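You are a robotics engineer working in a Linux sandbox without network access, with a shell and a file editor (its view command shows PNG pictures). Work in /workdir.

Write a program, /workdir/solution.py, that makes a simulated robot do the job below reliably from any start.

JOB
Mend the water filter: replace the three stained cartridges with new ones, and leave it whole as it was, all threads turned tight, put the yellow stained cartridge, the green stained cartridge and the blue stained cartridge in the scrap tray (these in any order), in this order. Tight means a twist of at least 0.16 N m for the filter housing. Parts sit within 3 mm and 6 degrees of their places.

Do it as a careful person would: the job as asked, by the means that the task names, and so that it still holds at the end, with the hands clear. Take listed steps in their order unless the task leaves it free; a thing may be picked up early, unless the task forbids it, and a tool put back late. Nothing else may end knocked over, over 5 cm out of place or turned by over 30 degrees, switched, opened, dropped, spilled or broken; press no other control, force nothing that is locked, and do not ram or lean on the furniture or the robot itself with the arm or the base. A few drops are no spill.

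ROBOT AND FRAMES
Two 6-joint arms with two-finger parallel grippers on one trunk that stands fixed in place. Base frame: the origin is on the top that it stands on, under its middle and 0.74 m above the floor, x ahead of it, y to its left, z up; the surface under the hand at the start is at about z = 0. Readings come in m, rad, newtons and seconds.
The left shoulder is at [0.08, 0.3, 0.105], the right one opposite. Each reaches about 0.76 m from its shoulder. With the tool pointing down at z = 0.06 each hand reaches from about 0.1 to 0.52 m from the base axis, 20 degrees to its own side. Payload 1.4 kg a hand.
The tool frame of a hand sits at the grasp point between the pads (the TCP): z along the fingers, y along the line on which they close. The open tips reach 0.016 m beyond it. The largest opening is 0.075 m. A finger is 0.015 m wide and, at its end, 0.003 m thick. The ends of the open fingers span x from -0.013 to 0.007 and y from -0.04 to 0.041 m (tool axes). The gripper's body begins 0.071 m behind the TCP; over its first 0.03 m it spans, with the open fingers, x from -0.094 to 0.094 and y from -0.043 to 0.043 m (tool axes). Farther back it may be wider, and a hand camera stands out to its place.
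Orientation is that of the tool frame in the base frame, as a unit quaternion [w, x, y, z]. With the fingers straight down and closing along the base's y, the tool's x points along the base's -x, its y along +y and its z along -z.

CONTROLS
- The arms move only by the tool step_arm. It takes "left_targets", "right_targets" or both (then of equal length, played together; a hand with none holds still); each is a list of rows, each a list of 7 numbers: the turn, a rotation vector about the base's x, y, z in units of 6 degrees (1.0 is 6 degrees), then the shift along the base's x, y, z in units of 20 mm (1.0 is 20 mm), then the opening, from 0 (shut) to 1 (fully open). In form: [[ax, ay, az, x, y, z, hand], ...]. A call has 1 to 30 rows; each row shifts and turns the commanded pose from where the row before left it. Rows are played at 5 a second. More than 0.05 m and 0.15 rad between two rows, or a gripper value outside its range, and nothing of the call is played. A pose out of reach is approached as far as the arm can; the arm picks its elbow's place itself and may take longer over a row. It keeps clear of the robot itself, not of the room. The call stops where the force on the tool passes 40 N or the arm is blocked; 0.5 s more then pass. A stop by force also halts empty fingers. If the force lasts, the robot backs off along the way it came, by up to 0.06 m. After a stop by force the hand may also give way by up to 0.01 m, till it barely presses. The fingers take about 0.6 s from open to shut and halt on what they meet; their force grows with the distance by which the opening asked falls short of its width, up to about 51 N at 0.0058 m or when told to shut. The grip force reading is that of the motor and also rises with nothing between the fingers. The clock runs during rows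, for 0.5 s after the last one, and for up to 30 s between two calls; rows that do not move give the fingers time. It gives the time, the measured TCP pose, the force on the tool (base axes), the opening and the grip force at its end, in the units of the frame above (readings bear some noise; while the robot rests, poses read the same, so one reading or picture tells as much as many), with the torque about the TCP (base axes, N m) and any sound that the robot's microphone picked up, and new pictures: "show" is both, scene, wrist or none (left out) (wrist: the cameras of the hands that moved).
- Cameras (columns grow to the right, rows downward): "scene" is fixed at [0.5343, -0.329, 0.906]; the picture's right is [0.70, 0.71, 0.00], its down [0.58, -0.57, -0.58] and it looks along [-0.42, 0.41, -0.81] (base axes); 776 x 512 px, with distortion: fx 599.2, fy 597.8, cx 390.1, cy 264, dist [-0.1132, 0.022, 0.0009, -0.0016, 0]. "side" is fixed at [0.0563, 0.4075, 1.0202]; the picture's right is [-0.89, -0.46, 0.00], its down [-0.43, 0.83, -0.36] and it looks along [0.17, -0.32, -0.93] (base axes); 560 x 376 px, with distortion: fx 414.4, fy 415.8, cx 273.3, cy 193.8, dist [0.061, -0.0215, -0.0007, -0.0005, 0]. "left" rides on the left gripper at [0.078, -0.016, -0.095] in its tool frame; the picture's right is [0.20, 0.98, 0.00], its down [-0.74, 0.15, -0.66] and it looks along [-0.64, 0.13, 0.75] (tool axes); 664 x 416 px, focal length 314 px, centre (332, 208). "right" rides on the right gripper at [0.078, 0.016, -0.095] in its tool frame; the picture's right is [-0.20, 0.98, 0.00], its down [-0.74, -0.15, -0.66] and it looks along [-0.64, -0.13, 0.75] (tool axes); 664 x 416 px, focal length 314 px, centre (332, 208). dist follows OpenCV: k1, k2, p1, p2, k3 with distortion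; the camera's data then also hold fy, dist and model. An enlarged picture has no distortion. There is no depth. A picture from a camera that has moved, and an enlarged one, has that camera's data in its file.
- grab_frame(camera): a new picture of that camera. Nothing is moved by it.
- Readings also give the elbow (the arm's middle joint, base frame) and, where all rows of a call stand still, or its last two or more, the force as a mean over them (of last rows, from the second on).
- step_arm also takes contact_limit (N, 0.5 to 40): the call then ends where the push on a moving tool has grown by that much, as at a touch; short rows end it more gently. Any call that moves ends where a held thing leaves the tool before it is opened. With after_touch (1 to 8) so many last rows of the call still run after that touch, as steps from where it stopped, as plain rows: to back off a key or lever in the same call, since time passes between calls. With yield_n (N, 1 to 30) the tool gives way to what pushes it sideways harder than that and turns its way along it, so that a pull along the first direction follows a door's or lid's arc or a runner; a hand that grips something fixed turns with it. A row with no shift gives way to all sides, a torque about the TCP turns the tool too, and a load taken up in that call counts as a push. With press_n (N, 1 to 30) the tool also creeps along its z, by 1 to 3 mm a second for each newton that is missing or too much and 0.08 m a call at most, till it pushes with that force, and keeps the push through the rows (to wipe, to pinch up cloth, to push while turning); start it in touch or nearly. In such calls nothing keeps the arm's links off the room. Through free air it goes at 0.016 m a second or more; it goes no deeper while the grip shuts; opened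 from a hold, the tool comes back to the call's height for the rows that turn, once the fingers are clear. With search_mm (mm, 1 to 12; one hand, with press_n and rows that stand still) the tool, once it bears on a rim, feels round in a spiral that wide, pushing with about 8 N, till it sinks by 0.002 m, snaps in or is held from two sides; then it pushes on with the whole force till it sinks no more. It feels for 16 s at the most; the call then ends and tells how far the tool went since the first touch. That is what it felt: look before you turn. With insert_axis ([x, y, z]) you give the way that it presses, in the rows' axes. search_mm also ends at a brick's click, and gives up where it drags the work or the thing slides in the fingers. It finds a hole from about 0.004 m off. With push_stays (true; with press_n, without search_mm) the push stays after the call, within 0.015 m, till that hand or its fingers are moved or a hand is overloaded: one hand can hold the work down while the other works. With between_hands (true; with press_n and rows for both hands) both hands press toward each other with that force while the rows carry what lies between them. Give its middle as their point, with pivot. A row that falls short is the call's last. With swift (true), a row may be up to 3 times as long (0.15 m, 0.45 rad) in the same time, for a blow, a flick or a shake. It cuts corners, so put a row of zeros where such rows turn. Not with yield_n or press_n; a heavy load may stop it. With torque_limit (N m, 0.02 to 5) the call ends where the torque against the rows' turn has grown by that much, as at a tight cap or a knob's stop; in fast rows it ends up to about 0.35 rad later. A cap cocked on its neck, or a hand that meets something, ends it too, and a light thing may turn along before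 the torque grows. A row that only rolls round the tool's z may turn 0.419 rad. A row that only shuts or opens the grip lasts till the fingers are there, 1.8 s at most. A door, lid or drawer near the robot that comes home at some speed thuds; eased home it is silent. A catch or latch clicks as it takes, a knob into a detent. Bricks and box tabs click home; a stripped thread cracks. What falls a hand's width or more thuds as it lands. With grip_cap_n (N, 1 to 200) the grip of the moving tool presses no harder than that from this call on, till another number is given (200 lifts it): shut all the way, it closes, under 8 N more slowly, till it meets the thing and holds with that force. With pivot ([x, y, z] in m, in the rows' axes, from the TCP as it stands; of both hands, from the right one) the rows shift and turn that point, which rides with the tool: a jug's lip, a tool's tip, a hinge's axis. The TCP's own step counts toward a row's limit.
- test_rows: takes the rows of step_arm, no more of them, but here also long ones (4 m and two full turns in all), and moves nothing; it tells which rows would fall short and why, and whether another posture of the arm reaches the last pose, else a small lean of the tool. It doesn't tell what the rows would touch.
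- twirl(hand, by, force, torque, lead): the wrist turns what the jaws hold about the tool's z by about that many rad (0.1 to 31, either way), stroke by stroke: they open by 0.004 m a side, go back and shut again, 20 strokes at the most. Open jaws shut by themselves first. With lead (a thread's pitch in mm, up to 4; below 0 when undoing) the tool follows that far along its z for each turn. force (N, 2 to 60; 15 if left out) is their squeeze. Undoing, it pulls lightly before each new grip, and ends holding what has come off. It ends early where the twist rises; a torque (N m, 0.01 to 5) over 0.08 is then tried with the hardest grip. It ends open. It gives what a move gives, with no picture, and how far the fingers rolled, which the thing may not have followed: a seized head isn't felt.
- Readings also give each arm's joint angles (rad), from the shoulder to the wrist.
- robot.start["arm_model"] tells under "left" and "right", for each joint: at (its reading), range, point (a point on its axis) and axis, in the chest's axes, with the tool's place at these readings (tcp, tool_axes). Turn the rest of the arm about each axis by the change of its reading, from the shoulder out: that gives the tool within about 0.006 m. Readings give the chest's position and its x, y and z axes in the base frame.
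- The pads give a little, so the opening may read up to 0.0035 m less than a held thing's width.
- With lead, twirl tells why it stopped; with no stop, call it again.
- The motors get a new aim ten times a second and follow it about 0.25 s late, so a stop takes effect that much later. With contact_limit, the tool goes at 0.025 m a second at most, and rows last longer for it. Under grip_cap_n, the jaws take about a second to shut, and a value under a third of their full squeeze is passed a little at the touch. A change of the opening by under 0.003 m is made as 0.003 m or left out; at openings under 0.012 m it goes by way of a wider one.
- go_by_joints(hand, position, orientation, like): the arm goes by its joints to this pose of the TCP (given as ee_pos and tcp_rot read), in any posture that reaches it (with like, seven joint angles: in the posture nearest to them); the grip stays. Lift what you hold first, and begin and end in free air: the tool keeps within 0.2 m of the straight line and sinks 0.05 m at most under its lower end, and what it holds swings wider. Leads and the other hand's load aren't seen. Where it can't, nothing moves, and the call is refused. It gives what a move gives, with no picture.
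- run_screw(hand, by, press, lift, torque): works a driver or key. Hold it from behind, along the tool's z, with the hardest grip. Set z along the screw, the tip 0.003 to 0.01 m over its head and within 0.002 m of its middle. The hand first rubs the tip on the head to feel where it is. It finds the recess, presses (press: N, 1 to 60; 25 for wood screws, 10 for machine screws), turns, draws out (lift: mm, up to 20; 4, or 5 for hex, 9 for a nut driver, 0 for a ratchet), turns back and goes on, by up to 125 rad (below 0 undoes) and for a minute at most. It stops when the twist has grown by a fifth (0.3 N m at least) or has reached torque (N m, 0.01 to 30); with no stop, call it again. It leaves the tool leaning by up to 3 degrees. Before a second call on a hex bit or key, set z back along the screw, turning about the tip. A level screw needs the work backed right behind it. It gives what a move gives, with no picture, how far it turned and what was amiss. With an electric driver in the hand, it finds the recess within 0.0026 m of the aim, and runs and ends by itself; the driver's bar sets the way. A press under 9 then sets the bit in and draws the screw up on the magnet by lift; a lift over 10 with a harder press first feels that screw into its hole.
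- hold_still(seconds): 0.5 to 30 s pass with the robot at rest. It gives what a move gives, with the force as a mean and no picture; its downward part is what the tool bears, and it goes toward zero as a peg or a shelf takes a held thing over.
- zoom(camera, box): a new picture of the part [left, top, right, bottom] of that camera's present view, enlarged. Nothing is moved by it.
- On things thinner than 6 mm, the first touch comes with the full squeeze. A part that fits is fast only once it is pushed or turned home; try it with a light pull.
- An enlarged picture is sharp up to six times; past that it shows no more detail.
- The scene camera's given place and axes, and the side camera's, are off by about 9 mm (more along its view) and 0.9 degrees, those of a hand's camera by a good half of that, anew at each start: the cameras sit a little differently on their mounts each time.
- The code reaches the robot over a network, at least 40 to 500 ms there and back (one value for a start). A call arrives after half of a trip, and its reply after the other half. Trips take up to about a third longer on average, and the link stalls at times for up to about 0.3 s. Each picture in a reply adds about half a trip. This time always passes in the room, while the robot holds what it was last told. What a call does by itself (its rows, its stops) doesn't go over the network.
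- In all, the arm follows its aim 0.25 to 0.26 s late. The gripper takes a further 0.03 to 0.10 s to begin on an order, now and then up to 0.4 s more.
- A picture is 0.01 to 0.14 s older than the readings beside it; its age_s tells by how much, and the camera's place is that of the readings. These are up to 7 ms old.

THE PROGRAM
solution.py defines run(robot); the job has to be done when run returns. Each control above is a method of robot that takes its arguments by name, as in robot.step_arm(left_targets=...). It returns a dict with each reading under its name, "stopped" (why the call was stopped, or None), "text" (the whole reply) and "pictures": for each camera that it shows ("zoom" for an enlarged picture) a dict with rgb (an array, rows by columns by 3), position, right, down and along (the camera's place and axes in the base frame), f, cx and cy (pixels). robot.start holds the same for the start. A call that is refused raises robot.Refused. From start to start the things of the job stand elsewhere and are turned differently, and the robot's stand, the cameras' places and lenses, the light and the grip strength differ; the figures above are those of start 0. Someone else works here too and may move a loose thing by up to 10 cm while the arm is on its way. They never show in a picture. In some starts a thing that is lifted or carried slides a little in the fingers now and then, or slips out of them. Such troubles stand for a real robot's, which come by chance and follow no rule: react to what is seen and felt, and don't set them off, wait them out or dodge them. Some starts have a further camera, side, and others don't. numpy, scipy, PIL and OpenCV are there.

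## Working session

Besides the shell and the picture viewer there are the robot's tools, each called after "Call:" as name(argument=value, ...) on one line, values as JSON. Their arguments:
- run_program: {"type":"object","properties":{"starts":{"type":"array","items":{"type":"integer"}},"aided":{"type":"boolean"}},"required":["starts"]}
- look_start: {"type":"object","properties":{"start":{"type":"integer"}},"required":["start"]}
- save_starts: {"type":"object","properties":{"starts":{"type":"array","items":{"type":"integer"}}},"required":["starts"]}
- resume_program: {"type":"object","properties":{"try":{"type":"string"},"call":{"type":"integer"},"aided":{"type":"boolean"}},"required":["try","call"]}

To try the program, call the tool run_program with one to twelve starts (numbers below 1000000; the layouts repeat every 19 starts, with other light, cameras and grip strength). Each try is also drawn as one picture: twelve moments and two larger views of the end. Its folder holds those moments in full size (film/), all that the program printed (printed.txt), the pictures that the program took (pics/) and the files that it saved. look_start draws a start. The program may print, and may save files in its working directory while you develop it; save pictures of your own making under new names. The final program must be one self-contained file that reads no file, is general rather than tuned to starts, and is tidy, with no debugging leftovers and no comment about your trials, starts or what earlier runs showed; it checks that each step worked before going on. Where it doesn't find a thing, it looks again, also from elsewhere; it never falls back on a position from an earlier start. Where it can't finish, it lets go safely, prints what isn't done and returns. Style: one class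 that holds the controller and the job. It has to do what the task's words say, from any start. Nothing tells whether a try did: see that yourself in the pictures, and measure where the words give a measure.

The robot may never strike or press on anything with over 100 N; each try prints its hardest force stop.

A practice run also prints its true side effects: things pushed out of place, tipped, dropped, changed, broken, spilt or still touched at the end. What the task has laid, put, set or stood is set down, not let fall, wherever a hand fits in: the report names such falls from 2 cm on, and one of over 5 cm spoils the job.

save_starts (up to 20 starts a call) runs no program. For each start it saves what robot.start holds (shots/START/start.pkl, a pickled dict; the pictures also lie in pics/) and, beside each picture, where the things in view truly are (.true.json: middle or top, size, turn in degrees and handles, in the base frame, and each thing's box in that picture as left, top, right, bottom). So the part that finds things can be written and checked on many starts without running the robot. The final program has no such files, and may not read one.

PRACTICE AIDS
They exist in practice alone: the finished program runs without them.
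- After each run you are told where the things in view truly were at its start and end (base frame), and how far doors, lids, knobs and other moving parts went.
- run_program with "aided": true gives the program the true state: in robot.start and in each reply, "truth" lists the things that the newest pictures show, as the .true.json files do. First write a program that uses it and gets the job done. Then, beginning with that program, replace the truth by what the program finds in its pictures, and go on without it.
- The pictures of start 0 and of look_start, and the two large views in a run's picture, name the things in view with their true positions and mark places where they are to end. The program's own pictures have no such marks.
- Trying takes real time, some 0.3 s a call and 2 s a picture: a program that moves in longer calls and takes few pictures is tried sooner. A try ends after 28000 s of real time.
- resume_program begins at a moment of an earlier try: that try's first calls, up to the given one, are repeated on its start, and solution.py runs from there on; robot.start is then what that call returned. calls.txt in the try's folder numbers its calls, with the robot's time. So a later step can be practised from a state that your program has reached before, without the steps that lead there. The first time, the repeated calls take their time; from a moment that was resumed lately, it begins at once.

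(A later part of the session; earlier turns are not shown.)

```bash
cd /workdir && cat src/d_class.py
```

```text
class FilterMender:
    """The controller and the job. A RuntimeError is a setback, after which the job is resumed."""

    def __init__(self, robot):
        self.robot, self.reading = robot, robot.start
        self.random = np.random.default_rng(0)
        self.arms = [Record(name=name, side=side, model=np.zeros(18), sights=[], tips=None,
                            lag=np.outer([-1, 1], FRICTION_LAG), gap=FULL_GAP, load=None,
                            grasp=None, rest=None) for name, side in SIDES.items()]
        for arm in self.arms:
            arm.first = arm.command = self.motors(arm)
        self.cameras = {name: Record(turn=np.eye(3), shift=np.zeros(3), doubt=FIXED_DOUBT,
                                     first=None)
                        for name in ('scene', 'side') if name in robot.start['pictures']}
        self.centre = self.row = self.tray = None
        self.housings, self.stained, self.new = ({
            colour: make_thing(name.format(colour), colour, bands(colour), depth)
            for colour in COLOURS} for name, bands, depth in (
                ('the housing of the {} station', lambda colour: HOUSING_BANDS, .013),
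                ('the {} stained cartridge', partial(cartridge_bands, pleats='brown'), .022),
                ('the new {} cartridge', partial(cartridge_bands, pleats='pale'), .022)))
        self.things = [*self.housings.values(), *self.stained.values(), *self.new.values()]
        for housing in self.housings.values():
            housing.free, housing.tight = False, True

    # ------------------------------------------------------------ readings and controls

    def call(self, control, **arguments):
        try:
            reply = getattr(self.robot, control)(**arguments)
        except self.robot.Refused as refusal:
            raise RuntimeError(f'{control} was refused: {refusal}') from refusal
        if 'left_joint angles' in reply:
            self.reading = reply
        return reply

    def read(self, arm, name):
        return np.array(self.reading[f'{arm.name}_{name}'], float)

    def motors(self, arm):
        return np.delete(self.read(arm, 'joint angles'), 2)

    def angles(self, arm):
        """The angles of the links, which trail their motors by the backlash."""
        q = self.motors(arm)
        return q + BACKLASH * np.clip((q - arm.command) / .008, -1, 1)

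    def pose(self, arm):
        return true_pose(arm.side, self.angles(arm), arm.model)[:2]

    def send(self, arm, commands, **options):
        """Play commanded joint angles as rows; tells whether they all ran."""
        commands = np.vstack([arm.command, *commands])
        places, axes, _ = forward(arm.side, commands)
        rows, opening = [], arm.gap / FULL_GAP
        for i in range(1, len(commands)):
            spin, shift = turn_vector(axes[i] @ axes[i - 1].T), places[i] - places[i - 1]
            count = int(max(np.linalg.norm(spin) / .145, np.linalg.norm(shift) / .048)) + 1
            rows += [[*(np.r_[spin / (6 * DEG), shift / .02] / count).tolist(), opening]] * count
        rows += [[0.] * 6 + [opening]] * (1 if rows else 2)
        arm.command, arm.rest = commands[-1], None
        for first in range(0, len(rows), 30):
            reply = self.call('step_arm', **{f'{arm.name}_targets': rows[first:first + 30]},
                              **options)
            if reply['stopped']:
                self.realign(arm)
                if options:
                    return False
                raise RuntimeError(f"the {arm.name} arm was {reply['stopped']}")
        return True

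    def realign(self, arm):
        """Set the commanded pose to the measured one, so that it is known again."""
        arm.command = self.motors(arm)
        self.call('go_by_joints', hand=arm.name, position=self.read(arm, 'ee_pos').tolist(),
                  orientation=self.read(arm, 'tcp_rot').tolist(),
                  like=self.read(arm, 'joint angles').tolist())

    def drive(self, arm, path, learn=.5, **options):
        """Follow joint angles, each command leading by the lag that friction gives its joint."""
        start = anchor = self.angles(arm)
        lead, way, commands = arm.command - anchor, np.zeros(6), []
        for q in path:
            going = (way * (q - anchor) > 0) | (np.abs(q - anchor) > .003)
            start = np.where(going & (way * (q - anchor) < 0), anchor, start)
            way, anchor = np.where(going, np.sign(q - anchor), way), np.where(going, q, anchor)
            lead = np.where(going, np.where(way > 0, arm.lag[1], arm.lag[0]), lead)
            commands.append(np.clip(anchor + lead, JOINT_LOW + .005, JOINT_HIGH - .005))
        done = self.send(arm, commands, **options)
        for joint in np.flatnonzero(np.abs(anchor - start) > .006) if done else ():
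            lag = np.clip((arm.command - self.angles(arm))[joint] * way[joint], -.01, .05)
            known = arm.lag[int(way[joint] > 0)]
            known[joint] += learn * (lag * way[joint] - known[joint])
        return done

    def straight(self, arm, start, end, step=.015, swing=.08):
        """Joint angles along the straight way between two poses."""
        spin, shift = turn_vector(end[1] @ start[1].T), end[0] - start[0]
        t = eased(int(max(np.linalg.norm(shift) / step, np.linalg.norm(spin) / swing)) + 1)[:, None]
        path = true_angles(arm.side, start[0] + t * shift, turn(t * spin) @ start[1], arm.model)
        if joint_margin(path).min() < 0:
            raise RuntimeError(f'the {arm.name} arm cannot reach along its way')
        return path

    def line(self, arm, place, axes, step=.015, swing=.08, **options):
        return self.drive(arm, self.straight(arm, self.pose(arm), (place, axes), step, swing),
                          **options)

    def approach(self, arm, place, axes, tolerance):
        """Come down to a pose by a run-up, repeated until the lags it learns put the tool there."""
        goal = true_angles(arm.side, place, axes, arm.model)
        back = true_angles(arm.side, place + .015 * UP, axes, arm.model) - goal
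        back[[0, 4, 5]] = 1e-6
        start = goal + np.sign(back) * np.maximum(np.abs(back), [.008, .012, .012, .012, .012, .012])
        point = arm.grasp.foot if arm.load else np.zeros(3)
        for _ in range(4):
            lead_in = self.straight(arm, self.pose(arm), true_pose(arm.side, start, arm.model))
            self.drive(arm, [*lead_in, start, *start + np.outer(eased(4), goal - start)], learn=.9)
            now, turned = self.pose(arm)
            miss = now - place + (turned - axes) @ point
            if np.linalg.norm(miss * [1, 1, .5]) < tolerance:
                break

    def set_fingers(self, arm, gap):
        arm.gap = gap
        self.send(arm, [])

    def holds(self, arm, thing):
        return (abs(self.read(arm, 'finger_gap') - 2 * thing.radius + .001) < .003
                and self.read(arm, 'finger_force') > 6)

    def grip(self, arm, thing):
        self.set_fingers(arm, 2 * thing.radius - SQUEEZE)
        if not self.holds(arm, thing):
            self.set_fingers(arm, arm.gap)
        if not self.holds(arm, thing):
            raise RuntimeError(f'the fingers did not get hold of {thing.name}')

    # ------------------------------------------------------------ what stands where

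    def station(self, colour):
        return self.centre + (COLOURS.index(colour) - 1) * STATION_PITCH * heading(self.row)

    def placed(self, *but):
        return [thing for thing in self.things if thing.site not in (None, 'hand')
                and not any(thing is other for other in but)]

    def filter_parts(self):
        return ([ring(colour, self.station(colour)) for colour in COLOURS]
                + [housing for housing in self.housings.values() if housing.tight])

    def blinds(self, *but):
        """Everything that may hide something else from a camera."""
        necks = [part([(.025, 0, NECK_HEIGHT, 'white')], self.station(c)) for c in COLOURS]
        return self.placed(*but) + necks

    def robot_base(self):
        return np.mean([arm.model[6:9] for arm in self.arms], 0) * [1, 1, 0]

    def solids(self, *but):
        """Everything that stands on the table; the leaflet leans behind the filter."""
        base = self.robot_base()
        found = [column(base, .05, .12), column(base, .025, 1)]
        found += [column(base + arm_base(arm.side) * [1, 1, 0], .05, .16) for arm in self.arms]
        found += [column(t.foot, t.radius, t.length, t.axis) for t in self.placed(*but)]
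        if self.centre is not None:
            axes, origin = about(2, self.row), self.centre * [1, 1, 0]
            found += [solid(origin + axes @ centre, half, radius, axes @ about(0, lean))
                      for centre, half, radius, lean in FILTER_SOLIDS]
        if self.tray:
            axes = about(2, self.tray.angle)
            for i, sign in product((0, 1), (-1, 1)):
                centre = self.tray.centre + sign * TRAY_HALF[i] * axes[:, i] + TRAY_RIM / 2 * UP
                half = np.r_[np.where(np.arange(2) == i, .002, TRAY_HALF), TRAY_RIM / 2]
                found.append(solid(centre, half, 0, axes))
        return found

    def clearance(self, arm, q, but=(), loaded=True, gap=FULL_GAP):
        """For each posture: the least distance of the arm, and of its load, from anything."""
        place, axes, joints = true_pose(arm.side, q, arm.model)
        balls = hand_balls(arm.side, gap)
        if arm.load and loaded:
            balls = np.vstack([balls, load_balls(arm.grasp)])
        points = place[..., None, :] + balls[:, :3] @ np.swapaxes(axes, -1, -2)
        other = self.robot_base() + arm_base(-arm.side) * [1, 1, 0]
        solids = self.solids(*but) + [column(other, .1, .5)]
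        upper = joints[..., 1:2, :] - joints[..., :1, :]
        offset = points - joints[..., :1, :]
        along = np.clip((offset * upper).sum(-1) / (upper * upper).sum(-1), 0, 1)[..., None]
        height = points[..., 2] + .008 * (np.arange(len(balls)) < 2)
        nearest = np.minimum(np.minimum(distance(points, solids), height),
                             np.linalg.norm(offset - along * upper, axis=-1) - .04)
        forearm = np.concatenate([joints[..., 2:, :], joints[..., 1:3, :].mean(-2)[..., None, :]], -2)
        return np.minimum((nearest - balls[:, 3]).min(-1), distance(forearm, solids).min(-1) - .045)

    # ------------------------------------------------------------ travelling

    def route(self, arm, goal):
        """Joint angles of start, two waypoints and goal of a short way that keeps clear."""
        start = self.angles(arm)
        ends = self.clearance(arm, np.array([start, goal]))
        t = np.linspace(0, 3, 37)[:, None]
        blend = np.maximum(1 - np.abs(t - np.arange(4)), 0)
        mean = start + np.outer([.25, .75], goal - start)
        spread, best = np.outer([1, 1], [.2, .2, .25, .25, .15, .15]), None
        for count in (1, 60, 50, 50, 40, 40):
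            noise = self.random.normal(size=(count, 2, 6)) + self.random.normal(size=(count, 1, 6))
            noise[0] = 0
            routes = np.concatenate([np.tile(start, (count, 1, 1)), mean + .7 * spread * noise,
                                     np.tile(goal, (count, 1, 1))], 1)
            q = blend @ routes
            steps = np.linalg.norm(np.diff(q, axis=1), axis=-1)
            gone = np.cumsum(steps, 1)
            wanted = np.minimum(np.minimum(ends[0] + .04 * gone, ends[1] + .04 * (gone[:, -1:] - gone)),
                                .025)
            lack = np.maximum(wanted - self.clearance(arm, q[:, 1:]) - .002, 0).max(1)
            limit = np.minimum(joint_margin(routes[:, 1:3]).min(1) - .05, 0)
            cost = gone[:, -1] + 150 * lack - 30 * limit
            order = np.argsort(cost)
            if best is None or cost[order[0]] < best[0]:
                best = cost[order[0]], lack[order[0]], routes[order[0]]
            if count == 1 and best[1] == 0:
                return np.array([start, goal])
            if count > 1:
                mean, spread = best[2][1:3], .7 * spread
        if best[1] > .012:
            raise RuntimeError(f'the {arm.name} arm finds no clear way')
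        return best[2]

    def travel(self, arm, goal):
        route = self.route(arm, goal)
        gone = np.r_[0, np.cumsum(np.abs(np.diff(route, axis=0)).max(1) + 1e-6)]
        t = gone[-1] * eased(int(gone[-1] / .075) + 2)
        self.drive(arm, np.column_stack([np.interp(t, gone, angles) for angles in route.T]))
        if arm.load and not self.holds(arm, arm.load):
            raise RuntimeError(f'{arm.load.name} slipped out of the fingers')

    def rest(self, arm, outward=REST_TURNS[0], reach=.23):
        """Fold the arm above everything; turned outward, it is in nobody's way."""
        if arm.rest != outward:
            azimuth = arm.side * outward
            place = arm_base(arm.side) + reach * heading(azimuth) + .125 * UP
            self.travel(arm, inverse(arm.side, place, attitude(azimuth, 25 * DEG)))
            arm.rest = outward

    def make_room(self, arm):
        for other in self.arms:
            if other is not arm:
                self.rest(other)

    # ------------------------------------------------------------ the fixed cameras

    def fixed_view(self, name, **zoom):
        reply = self.call('zoom' if zoom else 'grab_frame', camera=name, **zoom)
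        camera = self.cameras[name]
        view = make_view(reply['pictures']['zoom' if zoom else name], camera.doubt, name)
        view.eye, view.axes = camera.turn @ view.eye + camera.shift, camera.turn @ view.axes
        if camera.first is None:
            camera.first = view.rgb
        view.blinds = [link for arm in self.arms
                       for link in link_parts(arm.side, self.angles(arm), arm.model)]
        return view

    def enlarged(self, view, target, half):
        """The part of a fixed camera's view round the target; a hand camera is near enough."""
        if view.name not in self.cameras:
            return view
        size = np.array(view.rgb.shape[1::-1])
        reach = half * view.focal[0] / np.linalg.norm(target - view.eye) * size / size[1]
        reach = np.minimum(reach, size / 2 - 1)
        centre = np.clip(project(view, target), reach, size - reach)
        return self.fixed_view(view.name, box=[int(x) for x in (*centre - reach, *centre + reach)])

    def survey(self):
        """Lists of views of the table: by the fixed cameras past the arms, then by the hands."""
        for outward in REST_TURNS:
            for arm in self.arms:
                self.rest(arm, outward)
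            yield [self.fixed_view(name) for name in self.cameras]
        for arm in self.arms:
            self.make_room(arm)
            for outward in SWEEP_TURNS:
                self.rest(arm, outward, .19)
                yield [self.hand_view(arm)]

    def set_filter(self, centre, row):
        """Move the filter in the mind, and with it all that stands on its stations."""
< truncated lines 290-780 >
...ay.place + (entry - .011) * UP
            self.line(arm, pressed, way.axes, step=.004, learn=0)
            if self.load_height(arm, target) > max(entry - .006, entry / 2):
                self.wiggle(arm, pressed, way.axes)
            if self.load_height(arm, target) < max(entry - .006, entry / 2):
                if thing.bands is not HOUSING_BANDS:
                    self.lower(arm, way, target)
                return self.release(arm, way, target, 'station')
            self.line(arm, way.place + (entry + .015) * UP, way.axes, step=.005, learn=0)
        self.line(arm, way.above, way.axes, step=.01)
        raise RuntimeError(f'{thing.name} does not go on its station')

    def wiggle(self, arm, place, axes):
        """Circle and twist the load a little while it bears lightly on a rim."""
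        t = np.linspace(0, 1, 25)[1:]
        radius = .004 * np.sin(np.pi * t)[:, None]
        self.drive(arm, true_angles(arm.side, place + radius * heading(4 * np.pi * t),
                                    about(2, .2 * np.sin(2 * np.pi * t)) @ axes, arm.model), learn=0)

    def transfer(self, thing, site):
        """Bring the thing to its station or the tray, by way of the table if need be."""
        targets = [self.seat(thing)] if site == 'station' else self.tray_places(thing)
        merit, arm, grasp, target = self.plan(thing, targets, site)
        if merit < .15:
            return self.park(thing, site)
        self.pick(arm, thing, grasp)
        if site == 'station':
            return self.insert(arm)
        rim = self.tray.centre + grid(TRAY_RIM * UP, TRAY_HALF, .04) @ about(2, -self.tray.angle)
        near, before = self.best_way(arm, thing, arm.grasp, target, site).hover, self.tray.centre
        self.measure_tray(self.look(arm, rim, self.placed(), near, []))
        self.set_down(arm, part(thing.bands, target.foot + self.tray.centre - before), site)

    def park(self, thing, site):
        """Stand the thing on the table, where it can be taken again for the given site."""
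        goal = self.seat(thing) if site == 'station' else self.tray_places(thing)[0]
        merit, arm, grasp, target = self.plan(thing, self.table_places(thing), 'table',
                                              self.merits(thing, goal, site))
        if not merit:
            raise RuntimeError(f'no way was found to move {thing.name}')
        self.pick(arm, thing, grasp)
        self.set_down(arm, target, 'table')

    def stand_up(self, thing):
        """Stand a fallen thing on the table; first, if need be, drag it clear or lay it anew."""
        places = self.table_places(thing)[::2]
        plans = [self.plan(thing, places, 'table')]
        if plans[0][0] < .25:
            onward = np.max([self.merits(thing, place, 'table') for place in places[:60:6]], 0)
            centres = np.array([place.foot for place in places]) + thing.radius * UP
            roomy = centres[distance(centres, self.solids(thing)) > .08]
            targets = [centred(thing.bands, centre, axis) for centre in roomy[::2]
                       for axis in heading(SPINS[::2])]
            plans.append(self.plan(thing, targets, 'table', onward))
        merit, arm, grasp, target = max(plans, key=lambda plan: plan[0] * (1 + (plan is plans[0])))
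        if merit < .12 and thing.site != 'hand' and self.drag(thing):
            return
        if not merit:
            raise RuntimeError(f'no way was found to move {thing.name}')
        self.pick(arm, thing, grasp)
        self.set_down(arm, target, 'table')

    def plan_drag(self, thing, arms):
        """The arm, the pose just above the thing's back, and the shift that gives it most room."""
        way = Record(merit=0)
        for arm, tilt in product(arms, np.array([90, -90, 70, -70]) * DEG):
            grasp = grasp_of(thing, tilt, thing.length / 2, thing.radius + .032)
            place, axes, hover, merit = self.ways(arm, thing, grasp, thing, .04, thing.radius)
            merit *= ramp(-axes[:, 2, 2], .6, 1)
            i = merit.argmax()
            if merit[i] > way.merit:
                way = Record(merit=merit[i], arm=arm, place=place[i], axes=axes[i], hover=hover[i])
        if not way.merit:
            return None
        shifts = np.arange(7)[:, None, None] * .01 * heading(SPINS)
        core = thing.foot + np.outer(np.linspace(.01, thing.length - .01, 5), thing.axis)
        room = distance(core + shifts[..., None, :], self.solids(thing))
        gain = (np.minimum(room, .07).mean(-1)
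                - 9 * (room[0].min() - np.minimum.accumulate(room.min(-1))))
        q = true_angles(way.arm.side, way.place + shifts, way.axes, way.arm.model)
        hand = np.minimum(self.clearance(way.arm, q, [thing], gap=thing.radius), joint_margin(q))
        gain[np.minimum.accumulate(hand) < .002] = -1
        way.shift = shifts.reshape(-1, 3)[gain.argmax()]
        return way if gain.max() > gain[0, 0] + .003 else None

    def drag(self, thing):
        """Slide a lying thing clear under the fingertips; tells whether there was a way to."""
        way = self.plan_drag(thing, self.arms)
        if not way:
            return False
        arm = way.arm
        self.inspect(arm, thing, way.hover)
        way = thing.fallen and self.plan_drag(thing, [arm])
        if not way:
            return True
        self.travel(arm, way.hover)
        self.set_fingers(arm, thing.radius)
        self.approach(arm, way.place + .012 * way.axes[:, 2], way.axes, .003)
        place, axes, _ = forward(arm.side, arm.command)
        self.send(arm, [inverse(arm.side, place + t * way.shift, axes)
                        for t in [0] * 8 + [*eased(20)]], press_n=3)
        self.realign(arm)
        self.line(arm, self.pose(arm)[0] + .05 * UP, way.axes, step=.006)
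        thing.foot = thing.foot + way.shift
        self.set_fingers(arm, FULL_GAP)
        self.inspect(arm, thing, self.angles(arm))
        return True

    # ------------------------------------------------------------ the threads

    def plan_strokes(self, housing, arms):
        """The longest stroke that has room: the arm, the axes at its ends, and the way in."""
        best, target = Record(value=0), part(housing.bands, housing.foot)
        for arm, tilt in product(arms, TILTS[:7]):
            grasp = grasp_of(housing, tilt)
            _, axes, _, merit = self.ways(arm, housing, grasp, target, 0)
            _, _, hover, access = self.ways(arm, housing, grasp, target, .045)
            for first, steps in product(range(len(SPINS)), range(3, 10)):
                span = np.arange(first, first + steps + 1) % len(SPINS)
                entry = span[access[span].argmax()]
                value = (min(merit[span].min(), 1.5 * access[entry], .5) * steps ** .7
                         * (1 - .5 * abs(tilt - 20 * DEG)) * (1 + .1 * merit[span].mean()))
                if value > best.value:
                    best = Record(value=value, arm=arm, ends=axes[span[[0, -1]]],
                                  entry=axes[entry], hover=hover[entry])
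        if not best.value:
            raise RuntimeError(f'there is no room to turn {housing.name}')
        return best

    def wind(self, housing, way, amount):
        """Turn a housing by strokes, undoing it if way is 1; tells whether the thread ended."""
        strokes = self.plan_strokes(housing, self.arms)
        arm, turned, ended = strokes.arm, 0, False
        self.inspect(arm, housing, strokes.hover)
        strokes = self.plan_strokes(housing, [arm])
        first, last = strokes.ends[::way]
        self.travel(arm, strokes.hover)
        self.check(arm, housing)
        self.line(arm, housing.foot + housing.grip_height * UP, strokes.entry)
        while turned < amount and not ended:
            place = housing.foot + housing.grip_height * UP
            self.line(arm, place, first, swing=.11)
            self.grip(arm, housing)
            housing.free = housing.tight = False
            before = self.pose(arm)[1]
            if way < 0:
                ended = self.tightening_stroke(arm, place - .002 * UP, last)
            elif housing.foot[2] < DECK + THREAD_RISE / 2:
                self.line(arm, place + .002 * UP, last, swing=.1, learn=0)
            else:
                ended = not self.line(arm, place + .003 * UP, last, swing=.1, learn=0,
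                                      torque_limit=.4)
            step = abs(turn_vector(self.pose(arm)[1] @ before.T)[2])
            height = housing.foot[2] + way * step * THREAD_PITCH / (2 * np.pi)
            housing.foot = np.r_[housing.foot[:2], np.clip(height, DECK, DECK + THREAD_RISE)]
            turned += step
            self.set_fingers(arm, FULL_GAP)
        self.line(arm, place, strokes.entry, swing=.11)
        self.line(arm, place + .04 * UP, strokes.entry)
        return arm, ended

    def tightening_stroke(self, arm, place, last):
        """One clockwise stroke; tells whether the twist of a tight thread was felt."""
        if self.line(arm, place, last, swing=.075, learn=0, torque_limit=.3):
            if self.read(arm, 'moment')[2] < TIGHT_TWIST - .1:
                return False
        felt = 0
        for _ in range(5):
            command = forward(arm.side, arm.command)
            onward = inverse(arm.side, command[0], about(2, -4 * DEG) @ command[1])
            if joint_margin(onward) < .01:
                break
            self.send(arm, [onward])
            felt += self.read(arm, 'moment')[2] > TIGHT_TWIST
            if felt == 2:
                return True
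        return False

    def unscrew(self, housing):
        risen = (housing.foot[2] - DECK) / THREAD_PITCH * 2 * np.pi * (not housing.tight)
        self.wind(housing, 1, max(THREAD_TURN - risen, 0) + 2.2)
        housing.free = True

    def tighten(self, housing):
        arm, tight = self.wind(housing, -1, THREAD_TURN + 2.5 * np.pi)
        self.inspect(arm, housing, self.angles(arm))
        if not (tight and housing.seated and housing.foot[2] < DECK + .002):
            housing.seated = housing.seated and housing.foot[2] < DECK + THREAD_RISE / 2
            raise RuntimeError(f'{housing.name} did not come tight')
        housing.tight, housing.foot, housing.axis = True, self.station(housing.colour), UP

    # ------------------------------------------------------------ the job

    def next_step(self):
        """The first thing that is still to do, or None."""
        if self.centre is None:
            return self.find_filter
        for arm in self.arms:
            if len(arm.sights) < 6:
                return partial(self.calibrate, arm)
        if not self.tray:
            return self.find_tray
        if any(thing.site is None for thing in self.things):
            return self.find_things
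        held = [arm.load for arm in self.arms if arm.load]
        for thing in held or self.things:
            if thing.fallen and not (thing.site == 'tray' and thing is self.stained[thing.colour]):
                return partial(self.stand_up, thing)
        for colour in COLOURS:
            housing, stained, new = self.housings[colour], self.stained[colour], self.new[colour]
            if housing.site == 'station' and not (housing.free or new.seated and housing.seated):
                return partial(self.unscrew, housing)
            if not new.seated:
                if housing.site in ('station', 'hand'):
                    return partial(self.park, housing, 'station')
                if stained.site in ('station', 'hand'):
                    return partial(self.park, stained, 'tray')
                return partial(self.transfer, new, 'station')
            if not housing.seated:
                return partial(self.transfer, housing, 'station')
            if not housing.tight:
                return partial(self.tighten, housing)
        for stained in held or self.stained.values():
            if stained.site != 'tray':
                return partial(self.transfer, stained, 'tray')
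        return None

    def free_hands(self):
        """After a setback: note a lost load, let go of what is fixed, and rise into free air."""
        for arm in (arm for arm in self.arms if arm.rest is None):
            if arm.load and not self.holds(arm, arm.load):
                arm.load.foot = carried(arm.grasp, *self.pose(arm)).foot
                arm.load.site, arm.load = None, None
            if not arm.load and arm.gap < FULL_GAP:
                self.set_fingers(arm, FULL_GAP)
            place, axes = self.pose(arm)
            q = true_angles(arm.side, place + np.outer(np.arange(1, 13) * .01, UP), axes, arm.model)
            q = np.vstack([self.angles(arm), q[np.cumprod(joint_margin(q) > .04) > 0]])
            self.drive(arm, q[:np.minimum(self.clearance(arm, q), .02).argmax() + 1], learn=0)

    def begin(self):
        for arm in self.arms:
            self.realign(arm)
            x, y, _ = self.pose(arm)[0]
            self.line(arm, np.array([x - .04, y, .2]), attitude(0., 20 * DEG))

    def attempt(self, step):
        """Take a step; tells whether it went without a setback."""
        try:
            step()
            return True
        except RuntimeError as setback:
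            print(f'Setback: {setback}.')
            if step != self.free_hands:
                self.attempt(self.free_hands)
            return False

    def not_done(self):
        left = [f'{new.name} is not in the filter' for new in self.new.values() if not new.seated]
        left += [f'{item.name} is not tight' for item in self.housings.values() if not item.tight]
        return left + [f'{stained.name} is not in the scrap tray'
                       for stained in self.stained.values() if stained.site != 'tray']

    def put_aside(self, arm):
        """Set the load down on the table, standing or lying, so that the job can be given up."""
        thing = arm.load
        places = self.table_places(thing)[:60:3]
        places += [centred(thing.bands, place.foot + thing.radius * UP, axis)
                   for place in places[:5] for axis in heading(SPINS[::3])]
        merit, _, _, target = self.plan(thing, places, 'table')
        if not merit:
            raise RuntimeError(f'no place was found for {thing.name}')
        self.set_down(arm, target, 'table')

    def work(self):
        setbacks = 0
        for _ in range(90):
            step = self.next_step()
            if step is None or setbacks > 20:
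                break
            if not self.attempt(step):
                setbacks += 8 if step == self.find_things else 1
        for arm in self.arms:
            if arm.load:
                self.attempt(partial(self.put_aside, arm))
        for arm in self.arms:
            self.attempt(partial(self.rest, arm))
        left = self.not_done()
        print(f"Not done: {'; '.join(left)}." if left else 'The job is done.')


def run(robot):
    mender = FilterMender(robot)
    mender.attempt(mender.begin)
    mender.work()
```

```bash
cd /workdir && sed -n 288,540p src/d_class.py
```

```text
    def set_filter(self, centre, row):
        """Move the filter in the mind, and with it all that stands on its stations."""
        if self.centre is not None:
            axes = about(2, row - self.row)
            for thing in self.things:
                if thing.site == 'station':
                    thing.foot, thing.axis = centre + axes @ (thing.foot - self.centre), axes @ thing.axis
        self.centre, self.row = np.r_[centre[:2], DECK], row

    def find_filter(self):
        """Find the filter, and correct the fixed cameras by how it looks to them."""
        for views in self.survey():
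            found = []
            for whole in views:
                _, centre, row = sight_filter(whole)
                if centre is None:
                    continue
                feet = [centre + k * STATION_PITCH * heading(row) for k in (-1, 0, 1)]
                parts = [*map(ring, COLOURS, feet), *(part(HOUSING_BANDS, foot) for foot in feet)]
                view = self.enlarged(whole, centre + .05 * UP, .15)
                seen = fit(view, parts, [0, 0, .15, .03, .03, 0], wide=True)
                if seen.share > .35 and seen.score > .55:
                    found.append((seen.share * seen.score * -view.axes[2, 2], view.name, view, seen))
            if found:
                break
        else:
            raise RuntimeError('the filter was not found')
        first, centre, last = (item.foot for item in max(found)[3].parts[:3])
        self.set_filter(centre, np.arctan2(*(last - first)[1::-1]))
        for thing in (*self.housings.values(), *self.stained.values()):
            thing.foot, thing.site, thing.seated = self.station(thing.colour), 'station', True
        for _, name, view, seen in (sight for sight in found if sight[1] in self.cameras):
            camera, (first, there, last) = self.cameras[name], (item.foot for item in seen.parts[:3])
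            spin = about(2, self.row - np.arctan2(*(last - first)[1::-1]))
            camera.turn = spin @ seen.view.axes @ view.axes.T
            camera.shift = centre + spin @ (seen.view.eye - there) - camera.turn @ view.eye
            camera.doubt = CORRECTED_DOUBT

    def find_tray(self):
        for views in self.survey():
            score, centre, angle = max((sight_tray(view, self.blinds()) for view in views),
                                       key=lambda found: found[0])
            if score > .7:
                self.tray = Record(centre=centre, angle=angle)
                return
        raise RuntimeError('the scrap tray was not found')

    def candidates(self, view, thing, centre, half):
        """The best few (score, part) for where the thing may stand or, once moved, lie."""
        others, solids = self.blinds(thing), self.solids(thing)
        spots = grid(centre * [1, 1, 0], half, .005)
        spots[:, 2] = self.floor(spots)
        lying, changed, found = [], np.ones(view.rgb.shape[:2], np.float32), []
        if thing.foot is not None:
            lying = heading(SPINS if thing.bands is HOUSING_BANDS else SPINS[:12])
        if thing.bands is HOUSING_BANDS and view.name in self.cameras:
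            changed = changes(view.rgb, self.cameras[view.name].first)
        for (height, axes), on_deck in product(((thing.length / 2, [UP]), (thing.radius, lying)),
                                               (False, True)):
            centres = spots[(spots[:, 2] > TRAY_FLOOR) == on_deck] + height * UP
            centres = centres[distance(centres, solids) > thing.radius - .008]
            found += [(score * (1 - .3 * on_deck), item) for axis in axes for score, item
                      in sightings(view, thing.bands, centres, axis, others, changed)]
        best = []
        for score, item in sorted(found, key=lambda pair: -pair[0]):
            if score > .45 and not any(np.linalg.norm(middle(item) - middle(other)) < .03
                                       and upright(item) == upright(other) for _, other in best):
                best.append((score, item))
        return best[:4]

    def examine(self, view, thing, guess):
        """How well, from 0 to 1, the thing's outline fits near the guess, and the part that fits."""
        score, share = (.45, .28) if self.in_tray(middle(guess)) else (.62, .45)
        guesses, freedom = [guess], ON_TABLE
        if not upright(guess) or guess.foot[2] > DECK / 2:
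            freedom = ANYHOW
        if not upright(guess) and thing.bands is HOUSING_BANDS:
            guesses.append(centred(thing.bands, middle(guess), -guess.axis))
        for wide in (False, True):
            fits = [fit(view, [item], freedom, self.blinds(thing), wide) for item in guesses]
            seen = max(fits, key=lambda seen: seen.score * seen.share)
            if seen.score > score and seen.share > share and seen.edges > 25:
                return seen.score * seen.share, seen.parts[0]
        return 0, None

    def settle(self, thing, findings):
        """Take the best of the findings to be the thing; tells whether there was any."""
        quality, item = max(findings, key=lambda found: found[0], default=(0, None))
        if quality:
            thing.foot, thing.axis, thing.seated = item.foot, item.axis, False
            thing.site = 'tray' if self.in_tray(middle(item)) else 'table'
            thing.fallen = not upright(item) or item.foot[2] > DECK / 2
            if item.axis[2] > .95 and np.linalg.norm(item.foot - self.seat(thing).foot) < .025:
                thing.site, thing.fallen = 'station', False
        return quality > 0

    def floor(self, places):
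        """The height of the surface at the places: table, tray or the filter's deck."""
        centre, half, _, _ = FILTER_SOLIDS[0]
        local = (places - self.centre) @ about(2, self.row) - centre
        return DECK * (np.abs(local) < half)[..., :2].all(-1) + TRAY_FLOOR * self.in_tray(places)

    def in_tray(self, places, margin=0.):
        if not self.tray:
            return np.zeros(places.shape[:-1], bool)
        local = (places - self.tray.centre) @ about(2, self.tray.angle)
        return (np.abs(local[..., :2]) < TRAY_HALF - margin).all(-1)

    def find_things(self):
        """Find every thing whose place is not known; one that was lost gets a close look too."""
        lost = [thing for thing in self.things if thing.site is None and thing.foot is not None]
        for thing in lost:
            seat = self.seat(thing)
            if np.linalg.norm((thing.foot - seat.foot)[:2]) < .1:
                thing.site, thing.foot, thing.axis, thing.fallen = 'station', seat.foot, UP, False
                if self.seek(self.nearest_arm(thing), thing):
                    return
        for views in self.survey():
            for thing in (thing for thing in self.things if thing.site is None):
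                guesses = sorted(((score, view, guess) for view in views for score, guess
                                  in self.candidates(view, thing, TABLE_MIDDLE, TABLE_HALF)),
                                 key=lambda found: -found[0])
                self.settle(thing, [self.examine(self.enlarged(view, middle(item), .09), thing, item)
                                    for score, view, item in guesses[:5]
                                    if score > .75 * guesses[0][0]])
            missing = [thing for thing in self.things if thing.site is None]
            if not missing:
                break
        else:
            raise RuntimeError(f'{missing[0].name} was not found')
        for thing in lost:
            self.inspect(self.nearest_arm(thing), thing)

    def nearest_arm(self, thing):
        return min(self.arms, key=lambda arm: bool(arm.load)
                   + abs(np.linalg.norm(middle(thing) - arm_base(arm.side)) - .35))

    # ------------------------------------------------------------ the hand cameras

    def hand_view(self, arm):
        """A picture from the hand, placed by the arm's model; a load is measured in it too."""
        picture = self.call('grab_frame', camera=arm.name)['pictures'][arm.name]
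        view = make_view(picture, HAND_DOUBTS[(len(arm.sights) + 4) // 5], arm.name)
        (place, axes), (eye, optics) = self.pose(arm), camera_mount(arm.side, arm.model)
        view.eye, view.axes = place + axes @ eye, axes @ optics
        fingers = finger_parts(self.read(arm, 'finger_gap'))
        view.blinds = [carried(item, place, axes) for item in fingers]
        if arm.load:
            self.measure_load(arm, view)
            view.blinds.append(carried(arm.grasp, place, axes))
        return view

    def viewpoints(self, arm, points, blinds, room=.02):
        """Postures near the points, and the share of them that the hand camera sees from each."""
        draw, centre = partial(self.random.uniform, size=700), points.mean(0)
        radial = np.arctan2(*(centre - arm_base(arm.side))[1::-1])
        azimuth = radial + draw(-1, 1) * draw(.3, 1.7)
        tilt = draw(0, .65)
        if arm.load:
            tilt = np.arctan2(-arm.grasp.axis[0], -arm.grasp.axis[2]) + draw(-.25, .1)
        place = centre - draw(-.03, .2)[:, None] * heading(azimuth + draw(-.6, .6))
        place[:, 2] = draw(.14, .27)
        axes = attitude(azimuth, tilt)
        q = true_angles(arm.side, place, axes, arm.model)
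        usable = joint_margin(q) > .08
        usable[usable] = self.clearance(arm, q[usable]) > room
        place, axes, (eye, optics) = place[usable], axes[usable], camera_mount(arm.side, arm.model)
        local = (points - place[:, None]) @ axes
        sight = (local - eye) @ optics
        shown = (np.abs(sight[..., :2]) < sight[..., 2:] * [.95, .6]).all(-1)
        shown &= ~hidden(local, eye, finger_parts(arm.gap) + ([arm.grasp] if arm.load else []))
        shown &= ~hidden(np.broadcast_to(points, local.shape), (place + axes @ eye)[:, None], blinds)
        if not shown.any():
            raise RuntimeError(f'the {arm.name} hand finds no place to look from')
        return q[usable], (shown * ramp(sight[..., 2], .7, .22)).mean(1)

    def look(self, arm, points, blinds, near, visited):
        """Take a picture of the points from a posture like near and unlike those visited."""
        self.make_room(arm)
        q, shown = self.viewpoints(arm, points, blinds)
        merit = shown - (0 if near is None else .25 * np.linalg.norm(q - near, axis=1))
        for old in visited:
            merit -= .5 * ramp(np.linalg.norm(q - old, axis=1), .7, 0)
        visited.append(q[merit.argmax()])
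        self.travel(arm, visited[-1])
        return self.hand_view(arm)

    def calibrate(self, arm):
        """Learn the arm's errors from views of the filter in postures that differ widely."""
        self.make_room(arm)
        parts, visited, brightest = self.filter_parts(), [], 0
        while len(arm.sights) < 6:
            if len(visited) > 11:
                raise RuntimeError(f'the {arm.name} hand camera does not see the filter')
            q, shown = self.viewpoints(arm, marks(parts), [], .04 if arm.sights else .055)
            novelty = np.min([np.linalg.norm(q - old, axis=1) for old in visited] or [0 * shown], 0)
            merit = np.minimum(shown, .65) + .3 * np.minimum(novelty, 1.5) * (len(arm.sights) > 0)
            high = true_pose(arm.side, q, arm.model)[0][:, 2] > .17
            visited.append(q[(merit + .1 * shown + .2 * np.minimum(novelty, .5) + high).argmax()])
            self.travel(arm, visited[-1])
            view = self.hand_view(arm)
            brightest = np.maximum(brightest, view.rgb.max(2))
            tips = fingertips(brightest)
            arm.tips = None if tips is None else (tips - view.centre) / view.focal
            seen = fit(view, parts, STILL, self.blinds(*parts), wide=True)
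            if seen.edges > 100 and seen.share > .45 and seen.score > .6:
                floor = camera_spread(seen.pivot - seen.view.eye, (.1 * DEG, .0005))
                spread = np.linalg.inv(seen.certainty + np.eye(6)) + floor
                arm.sights.append((self.angles(arm), seen.view.eye, seen.view.axes, seen.pivot,
                                   np.linalg.cholesky(np.linalg.inv(spread)).T))
                self.solve_model(arm)

    def solve_model(self, arm):
        q, eyes, optics, pivots, weights = map(np.array, zip(*arm.sights))
        levers = np.einsum('nj,nji->ni', pivots - eyes, optics)
        first = forward(arm.side, arm.first)[0]

        def misses(model):
            place, axes, _ = true_pose(arm.side, q, model)
            eye, mount = camera_mount(arm.side, model)
            seem = np.c_[turn_vector(axes @ mount @ optics.transpose(0, 2, 1)),
                         place + np.einsum('nij,nj->ni', axes, eye + levers @ mount.T) - pivots]
            found = [model / MODEL_SPREAD, np.einsum('nij,nj->ni', weights, seem).ravel(),
                     (true_pose(arm.side, arm.first, model)[0] - first) / [.025, .025, .012]]
            if arm.tips is not None:
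                sight = (FINGERTIP + np.outer([-1, 1], [0, .039, 0]) - eye) @ mount
                found.append((sight[:, :2] / sight[:, 2:] - arm.tips).ravel() / .002)
            return np.concatenate(found)

        arm.model = least_squares(misses, arm.model, x_scale=MODEL_SPREAD, loss='soft_l1',
                                  f_scale=2., max_nfev=25).x

    def measure_filter(self, view, close=False):
        """Update the filter's place; gives the view as corrected by it, or None.

        From close by, only the rings are trusted.
        """
        parts = self.filter_parts()[:3 if close else None]
        for wide in (False,) if close else (False, True):
            seen = fit(view, parts, FILTER_SHIFTS[int(wide)], self.blinds(*parts), wide)
            if seen.edges > (20 if close else 50) and seen.share > .5 and (close or seen.score > .6):
                first, centre, last = (item.foot for item in seen.parts[:3])
                self.set_filter(centre, np.arctan2(*(last - first)[1::-1]))
                return seen.view
        return None

    def measure(self, view, thing):
        """Update the thing's place from a view of a hand camera; tells whether it was seen."""
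        if thing.site != 'station':
            findings = [self.examine(view, thing, thing)]
            if findings[0][0] < .5:
                findings += [self.examine(view, thing, guess) for _, guess
                             in self.candidates(view, thing, middle(thing), .14)]
```

```bash
cd /workdir && sed -n 540,785p src/d_class.py
```

```text
                             in self.candidates(view, thing, middle(thing), .14)]
            return self.settle(thing, findings) and (thing.site != 'station'
                                                     or self.measure(view, thing))
        view = self.measure_filter(view)
        if view is None:
            return False
        for wide in (False, True):
            seen = fit(view, [thing], ON_STATION, self.blinds(thing), wide)
            if seen.edges > 30 and seen.share > .45 and seen.score > .55:
                thing.foot, thing.axis = seen.parts[0].foot, seen.parts[0].axis
                offset = thing.foot - self.station(thing.colour)
                thing.seated = (np.hypot(*offset[:2]) < .004 and thing.axis[2] > np.cos(4 * DEG)
                                and offset[2] < self.seat_height(thing) + .003)
                return True
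        return False

    def seat_height(self, thing):
        return THREAD_RISE if thing.bands is HOUSING_BANDS else 0.

    def station_marks(self, colour):
        rings = [ring(other, self.station(other)) for other in (*COLOURS, colour)]
        return marks(rings + [housing for housing in self.housings.values() if housing.tight])[::2]

    def seek(self, arm, thing, near=None):
        """Measure a thing with the hand camera, from up to three places; tells if it was seen."""
        points, visited = marks([thing]), []
        blinds = [other for other in self.placed(thing) if other.site != 'station']
        if thing.site == 'station':
            points = np.vstack([points, points, self.station_marks(thing.colour)])
        else:
            blinds = self.placed(thing)
        for _ in range(3):
            if self.measure(self.look(arm, points, blinds, near, visited), thing):
                return True
        if not thing.tight:
            thing.site, thing.seated = None, False
        return False

    def inspect(self, arm, thing, near=None):
        if not self.seek(arm, thing, near):
            raise RuntimeError(f'{thing.name} is not where it was')

    def check(self, arm, thing):
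        """A last look from just above a thing; gives the small shift that it shows."""
        seen = fit(self.hand_view(arm), [thing], NEARBY, self.blinds(thing))
        if seen.sought > 40 and seen.share < .35 and seen.score < .85:
            raise RuntimeError(f'{thing.name} has been moved')
        before = thing.foot
        if seen.edges > 30:
            thing.foot = seen.parts[0].foot
        return thing.foot - before

    def measure_tray(self, view):
        """Update the tray's place; if it has gone, it has to be found again with all it holds."""
        score, centre, angle = sight_tray(view, self.blinds(), self.tray)
        if score < .6:
            self.tray = None
            for thing in (thing for thing in self.things if thing.site == 'tray'):
                thing.site = None
            raise RuntimeError('the scrap tray has been moved')
        self.tray = Record(centre=centre, angle=angle)

    def measure_load(self, arm, view):
        """Update how the load lies in the fingers."""
        place, axes = self.pose(arm)
        view = Record(**{**vars(view), 'doubt': (.02 * DEG, .0001)})
        for wide in (False, True):
            seen = fit(view, [carried(arm.grasp, place, axes)], IN_FINGERS * (1 + wide), (), wide,
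                       axes, place)
            if seen.edges > 30 and seen.share > .45:
                arm.grasp = seen_from(seen.parts[0], place, axes)
                return True
        return False

    # ------------------------------------------------------------ planning grasps

    def rise(self, thing, site):
        """How far the thing has to go straight up to be free, and the open hand to be above it."""
        if site == 'station' and thing.bands is HOUSING_BANDS:
            return CARTRIDGE_LENGTH + .012 - THREAD_RISE
        return .06

    def ways(self, arm, thing, grasp, target, rise, gap=FULL_GAP):
        """Tool poses that have the grasped thing at the target, for each spin, with their merit."""
        axes = frame(target.axis) @ about(2, SPINS) @ frame(grasp.axis).T
        place = target.foot - axes @ grasp.foot
        heights = np.outer([0, rise / 2, rise], UP)[:, None]
        q = true_angles(arm.side, place + heights, axes, arm.model)
        merit = ramp(joint_margin(q).min(0), .05, .2)
        usable = merit > 0
        if usable.any():
            room = self.clearance(arm, q[:, usable], [thing], False, gap).min(0)
            merit[usable] = np.minimum(merit[usable], ramp(room, .003, .022))
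        merit *= 1 - .15 * np.abs(q[0, :, 4] - np.pi / 2) - .08 * np.abs(q[0, :, 5])
        return place, axes, q[2], merit

    def best_way(self, arm, thing, grasp, target, site):
        rise = self.rise(thing, site)
        place, axes, hover, merit = self.ways(arm, thing, grasp, target, rise)
        i = merit.argmax()
        if merit[i] <= 0:
            raise RuntimeError(f'the {arm.name} hand has no room for {thing.name}')
        return Record(place=place[i], axes=axes[i], hover=hover[i], above=place[i] + rise * UP)

    def merits(self, thing, target, site):
        """For each arm and grasp: how well the thing can be taken from the target or put there."""
        rise = self.rise(thing, site)
        return np.array([[self.ways(arm, thing, grasp, target, rise)[3].max() * (1 - .02 * rank)
                          for rank, grasp in enumerate(grasps(thing))] for arm in self.arms])

    def seat(self, thing):
        return part(thing.bands, self.station(thing.colour) + self.seat_height(thing) * UP)

    def tray_places(self, thing):
        """Places in the tray, those first that have room around them and leave most to the rest."""
        axes = about(2, self.tray.angle)
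        feet = self.tray.centre + grid(TRAY_FLOOR * UP, TRAY_HALF - .039, .02) @ axes.T
        others = [middle(other) for other in self.placed(thing)]
        room = np.linalg.norm((feet[:, None] - others)[..., :2], axis=-1).min(1)
        far = np.linalg.norm(feet - self.centre, axis=1)
        order = np.argsort(-np.minimum(room, .075) - .05 * far)
        return [part(thing.bands, feet[i]) for i in order if room[i] > .05]

    def table_places(self, thing):
        """Bare places on the table, those first that have room around them and are near."""
        feet = grid(TABLE_MIDDLE, (.25, .45), .025)
        free = np.any([bare(self.fixed_view(name), feet, thing.radius + .015)
                       for name in self.cameras], 0)
        room = distance(feet + .02 * UP, self.solids(thing)) - thing.radius
        ahead = (feet - self.centre) @ heading(self.row + np.pi / 2)
        reach = np.min([np.linalg.norm((feet - arm_base(arm.side))[:, :2], axis=1)
                        for arm in self.arms], 0)
        cost = (np.linalg.norm(feet - self.station(thing.colour), axis=1) + 5 * np.maximum(.07 - room, 0)
                + 2 * np.maximum(.22 - reach, 0) + 2 * np.maximum(.14 - ahead, 0))
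        free &= (room > .025) & ~self.in_tray(feet, -.03) & (ahead > -.05)
        return [part(thing.bands, feet[i]) for i in np.argsort(cost) if free[i]]

    def plan(self, thing, targets, site, onward=None):
        """The (merit, arm, grasp, target) for a transfer; onward are the merits of its next goal."""
        holder = [arm for arm in self.arms if arm.load is thing]
        source = None if holder else self.merits(thing, thing, thing.site)
        best = (0, None, None, None)
        for rank, target in enumerate(targets[:60]):
            if best[0] > .8 - .015 * rank:
                break
            there = self.merits(thing, target, site)
            if holder:
                arm, grasp = holder[0], holder[0].grasp
                merit = self.ways(arm, thing, grasp, target, self.rise(thing, site))[3].max()
            else:
                both = np.minimum(source, there) + .01 * (source + there) * (source * there > 0)
                i, k = np.unravel_index(both.argmax(), both.shape)
                merit, arm, grasp = both[i, k], self.arms[i], grasps(thing)[k]
            if onward is not None:
                merit = min(merit, .05 + np.minimum(there, onward).max())
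            if merit * (1 - .01 * rank) > best[0]:
                best = (merit * (1 - .01 * rank), arm, grasp, target)
        return best

    # ------------------------------------------------------------ handling

    def pick(self, arm, thing, grasp):
        if arm.load is thing:
            return
        self.inspect(arm, thing, self.best_way(arm, thing, grasp, thing, thing.site).hover)
        way = self.best_way(arm, thing, grasp, thing, thing.site)
        self.travel(arm, true_angles(arm.side, way.place + .055 * UP, way.axes, arm.model))
        self.approach(arm, way.place + self.check(arm, thing), way.axes, .002)
        self.grip(arm, thing)
        grasp = seen_from(thing, *self.pose(arm))
        grasp.foot[1] -= (grasp.foot - (grasp.foot @ grasp.axis) * grasp.axis)[1]
        if thing.site == 'station' and thing.bands is HOUSING_BANDS:
            before = self.pose(arm)[0]
            self.line(arm, before + .011 * UP, way.axes, step=.005, learn=0)
            thing.free = self.pose(arm)[0][2] > before[2] + .003
            if not thing.free:
                raise RuntimeError(f'{thing.name} is still on its thread')
        arm.load, arm.grasp, thing.site, thing.seated = thing, grasp, 'hand', False
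        self.line(arm, way.above, way.axes, step=.01, learn=.3)
        if not self.holds(arm, thing):
            raise RuntimeError(f'{thing.name} slipped out of the fingers')

    def load_height(self, arm, target):
        """How far the foot of the load still is above the target."""
        return (carried(arm.grasp, *self.pose(arm)).foot - target.foot)[2]

    def lower(self, arm, way, target):
        """Let the load down until it sinks no more."""
        height = np.inf
        for push in (.002, .006, .01, .014):
            self.line(arm, way.place - push * UP, way.axes, step=.005, learn=0)
            before, height = height, self.load_height(arm, target)
            if before - height < .0015:
                break
        if height > .007:
            raise RuntimeError(f'{arm.load.name} does not come down')

    def release(self, arm, way, target, site):
        thing, left = arm.load, carried(arm.grasp, *self.pose(arm))
        self.set_fingers(arm, FULL_GAP)
        thing.foot, thing.axis, thing.site, arm.load = left.foot, target.axis, site, None
        self.line(arm, way.place + .06 * UP, way.axes, step=.01)
        self.inspect(arm, thing, self.angles(arm))

    def set_down(self, arm, target, site):
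        thing = arm.load
        self.travel(arm, self.best_way(arm, thing, arm.grasp, target, site).hover)
        view = self.hand_view(arm)
        if site == 'tray':
            self.measure_tray(view)
        way = self.best_way(arm, thing, arm.grasp, target, site)
        self.line(arm, way.place + .012 * UP, way.axes)
        self.lower(arm, way, target)
        self.release(arm, way, target, site)

    def line_up(self, arm, way, height):
        """Bring the load to that height over its seat, by what the hand camera shows of both."""
        for _ in range(4):
            self.approach(arm, way.place + height * UP, way.axes, .0012)
            self.measure_filter(self.hand_view(arm), close=True)
            target, load = self.seat(arm.load), carried(arm.grasp, *self.pose(arm))
            way.place, way.axes = upright_pose(arm.grasp, way.axes, target)
            if np.hypot(*(load.foot - target.foot)[:2]) < .0013 and load.axis[2] > np.cos(2 * DEG):
                break
        return target

    def insert(self, arm):
        """Put the load on its station: a cartridge over the spigot, a housing over the neck."""
        thing, visited = arm.load, []
        near = self.best_way(arm, thing, arm.grasp, self.seat(thing), 'station').hover
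        blinds = [other for other in self.placed() if other.site != 'station']
        points = self.station_marks(thing.colour)
        if not any(self.measure_filter(self.look(arm, points, blinds, near, visited))
                   for _ in range(3)):
            raise RuntimeError('the filter is not where it was')
        way = self.best_way(arm, thing, arm.grasp, self.seat(thing), 'station')
        entry = (NECK_HEIGHT - THREAD_RISE) if thing.bands is HOUSING_BANDS else SPIGOT_HEIGHT
        self.travel(arm, way.hover)
        for _ in range(3):
            target = self.line_up(arm, way, entry + .005)
            pressed = way.place + (entry - .011) * UP
            self.line(arm, pressed, way.axes, step=.004, learn=0)
            if self.load_height(arm, target) > max(entry - .006, entry / 2):
                self.wiggle(arm, pressed, way.axes)
            if self.load_height(arm, target) < max(entry - .006, entry / 2):
                if thing.bands is not HOUSING_BANDS:
```

Call:
resume_program(try="022_start15", call=346, aided=true)

```text
start 15: the program ran to its end; ended at 834 s after 26 calls; force stops 0; side effects: none; picture: runs/025_start15/film.png
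truly, at the start (base frame, m): filter cartridge middle [0.357, -0.311, 0.048], turned 134.0 degrees; filter cartridge middle [0.281, -0.319, 0.048], turned 117.0 degrees; filter cartridge middle [0.182, -0.075, 0.048], turned -156.0 degrees; filter housing middle [0.395, 0.187, 0.093], turned -90.0 degrees; filter housing middle [0.395, 0.092, 0.093], turned -90.0 degrees; filter housing middle [0.395, -0.003, 0.093], turned -90.0 degrees; stained cartridge middle [0.395, 0.187, 0.082], turned -90.0 degrees; stained cartridge middle [0.395, 0.092, 0.082], turned -90.0 degrees; stained cartridge middle [0.395, -0.003, 0.082], turned -90.0 degrees; filter scrap top [0.345, 0.365, 0.004], turned -90.0 degrees; scrap tray middle [0.345, 0.365, 0.02], turned -90.0 degrees; leaflet middle [0.596, 0.269, 0.133], turned -98.0 degrees; filter base middle [0.395, 0.065, 0.085], turned -90.0 degrees; limiter ring middle [0.255, -0.485, 0.005], turned -90.0 degrees; swivel spout middle [0.395, -0.563, 0.052], turned 0.0 degrees; spout rest middle [0.395, -0.563, 0.023], turned 0.0 degrees
truly, at the end (base frame, m): filter cartridge middle [0.357, -0.311, 0.048], turned 134.0 degrees; filter cartridge middle [0.396, 0.092, 0.082], turned -176.0 degrees; filter cartridge middle [0.396, -0.003, 0.082], turned -152.0 degrees; filter housing middle [0.395, 0.187, 0.093], turned -90.0 degrees; filter housing middle [0.224, 0.237, 0.029], turned -64.0 degrees; filter housing middle [0.395, -0.003, 0.093], turned 61.0 degrees; stained cartridge middle [0.395, 0.187, 0.082], turned -90.0 degrees; stained cartridge middle [0.251, -0.02, 0.048], turned -77.0 degrees; stained cartridge middle [0.253, -0.147, 0.048], turned -104.0 degrees; filter scrap top [0.345, 0.367, 0.004], turned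 -91.0 degrees; limiter ring middle [0.255, -0.485, 0.005], turned -90.0 degrees; glide ring middle [0.255, -0.575, 0.004], turned -90.0 degrees; foot ring middle [0.255, -0.675, 0.006], turned -90.0 degrees; swivel spout middle [0.395, -0.563, 0.052], turned 0.0 degrees; scrap tray middle [0.345, 0.367, 0.02], turned -91.0 degrees; spout rest middle [0.395, -0.563, 0.023], turned 0.0 degrees
Setback: the left hand has no room for the housing of the green station.
Setback: the left hand has no room for the housing of the green station.
Setback: the left hand has no room for the housing of the green station.
Not done: the new yellow cartridge is not in the filter; the housing of the green station is not tight; the blue stained cartridge is not in the scrap tray; the green stained cartridge is not in the scrap tray; the yellow stained cartridge is not in the scrap tray.
```

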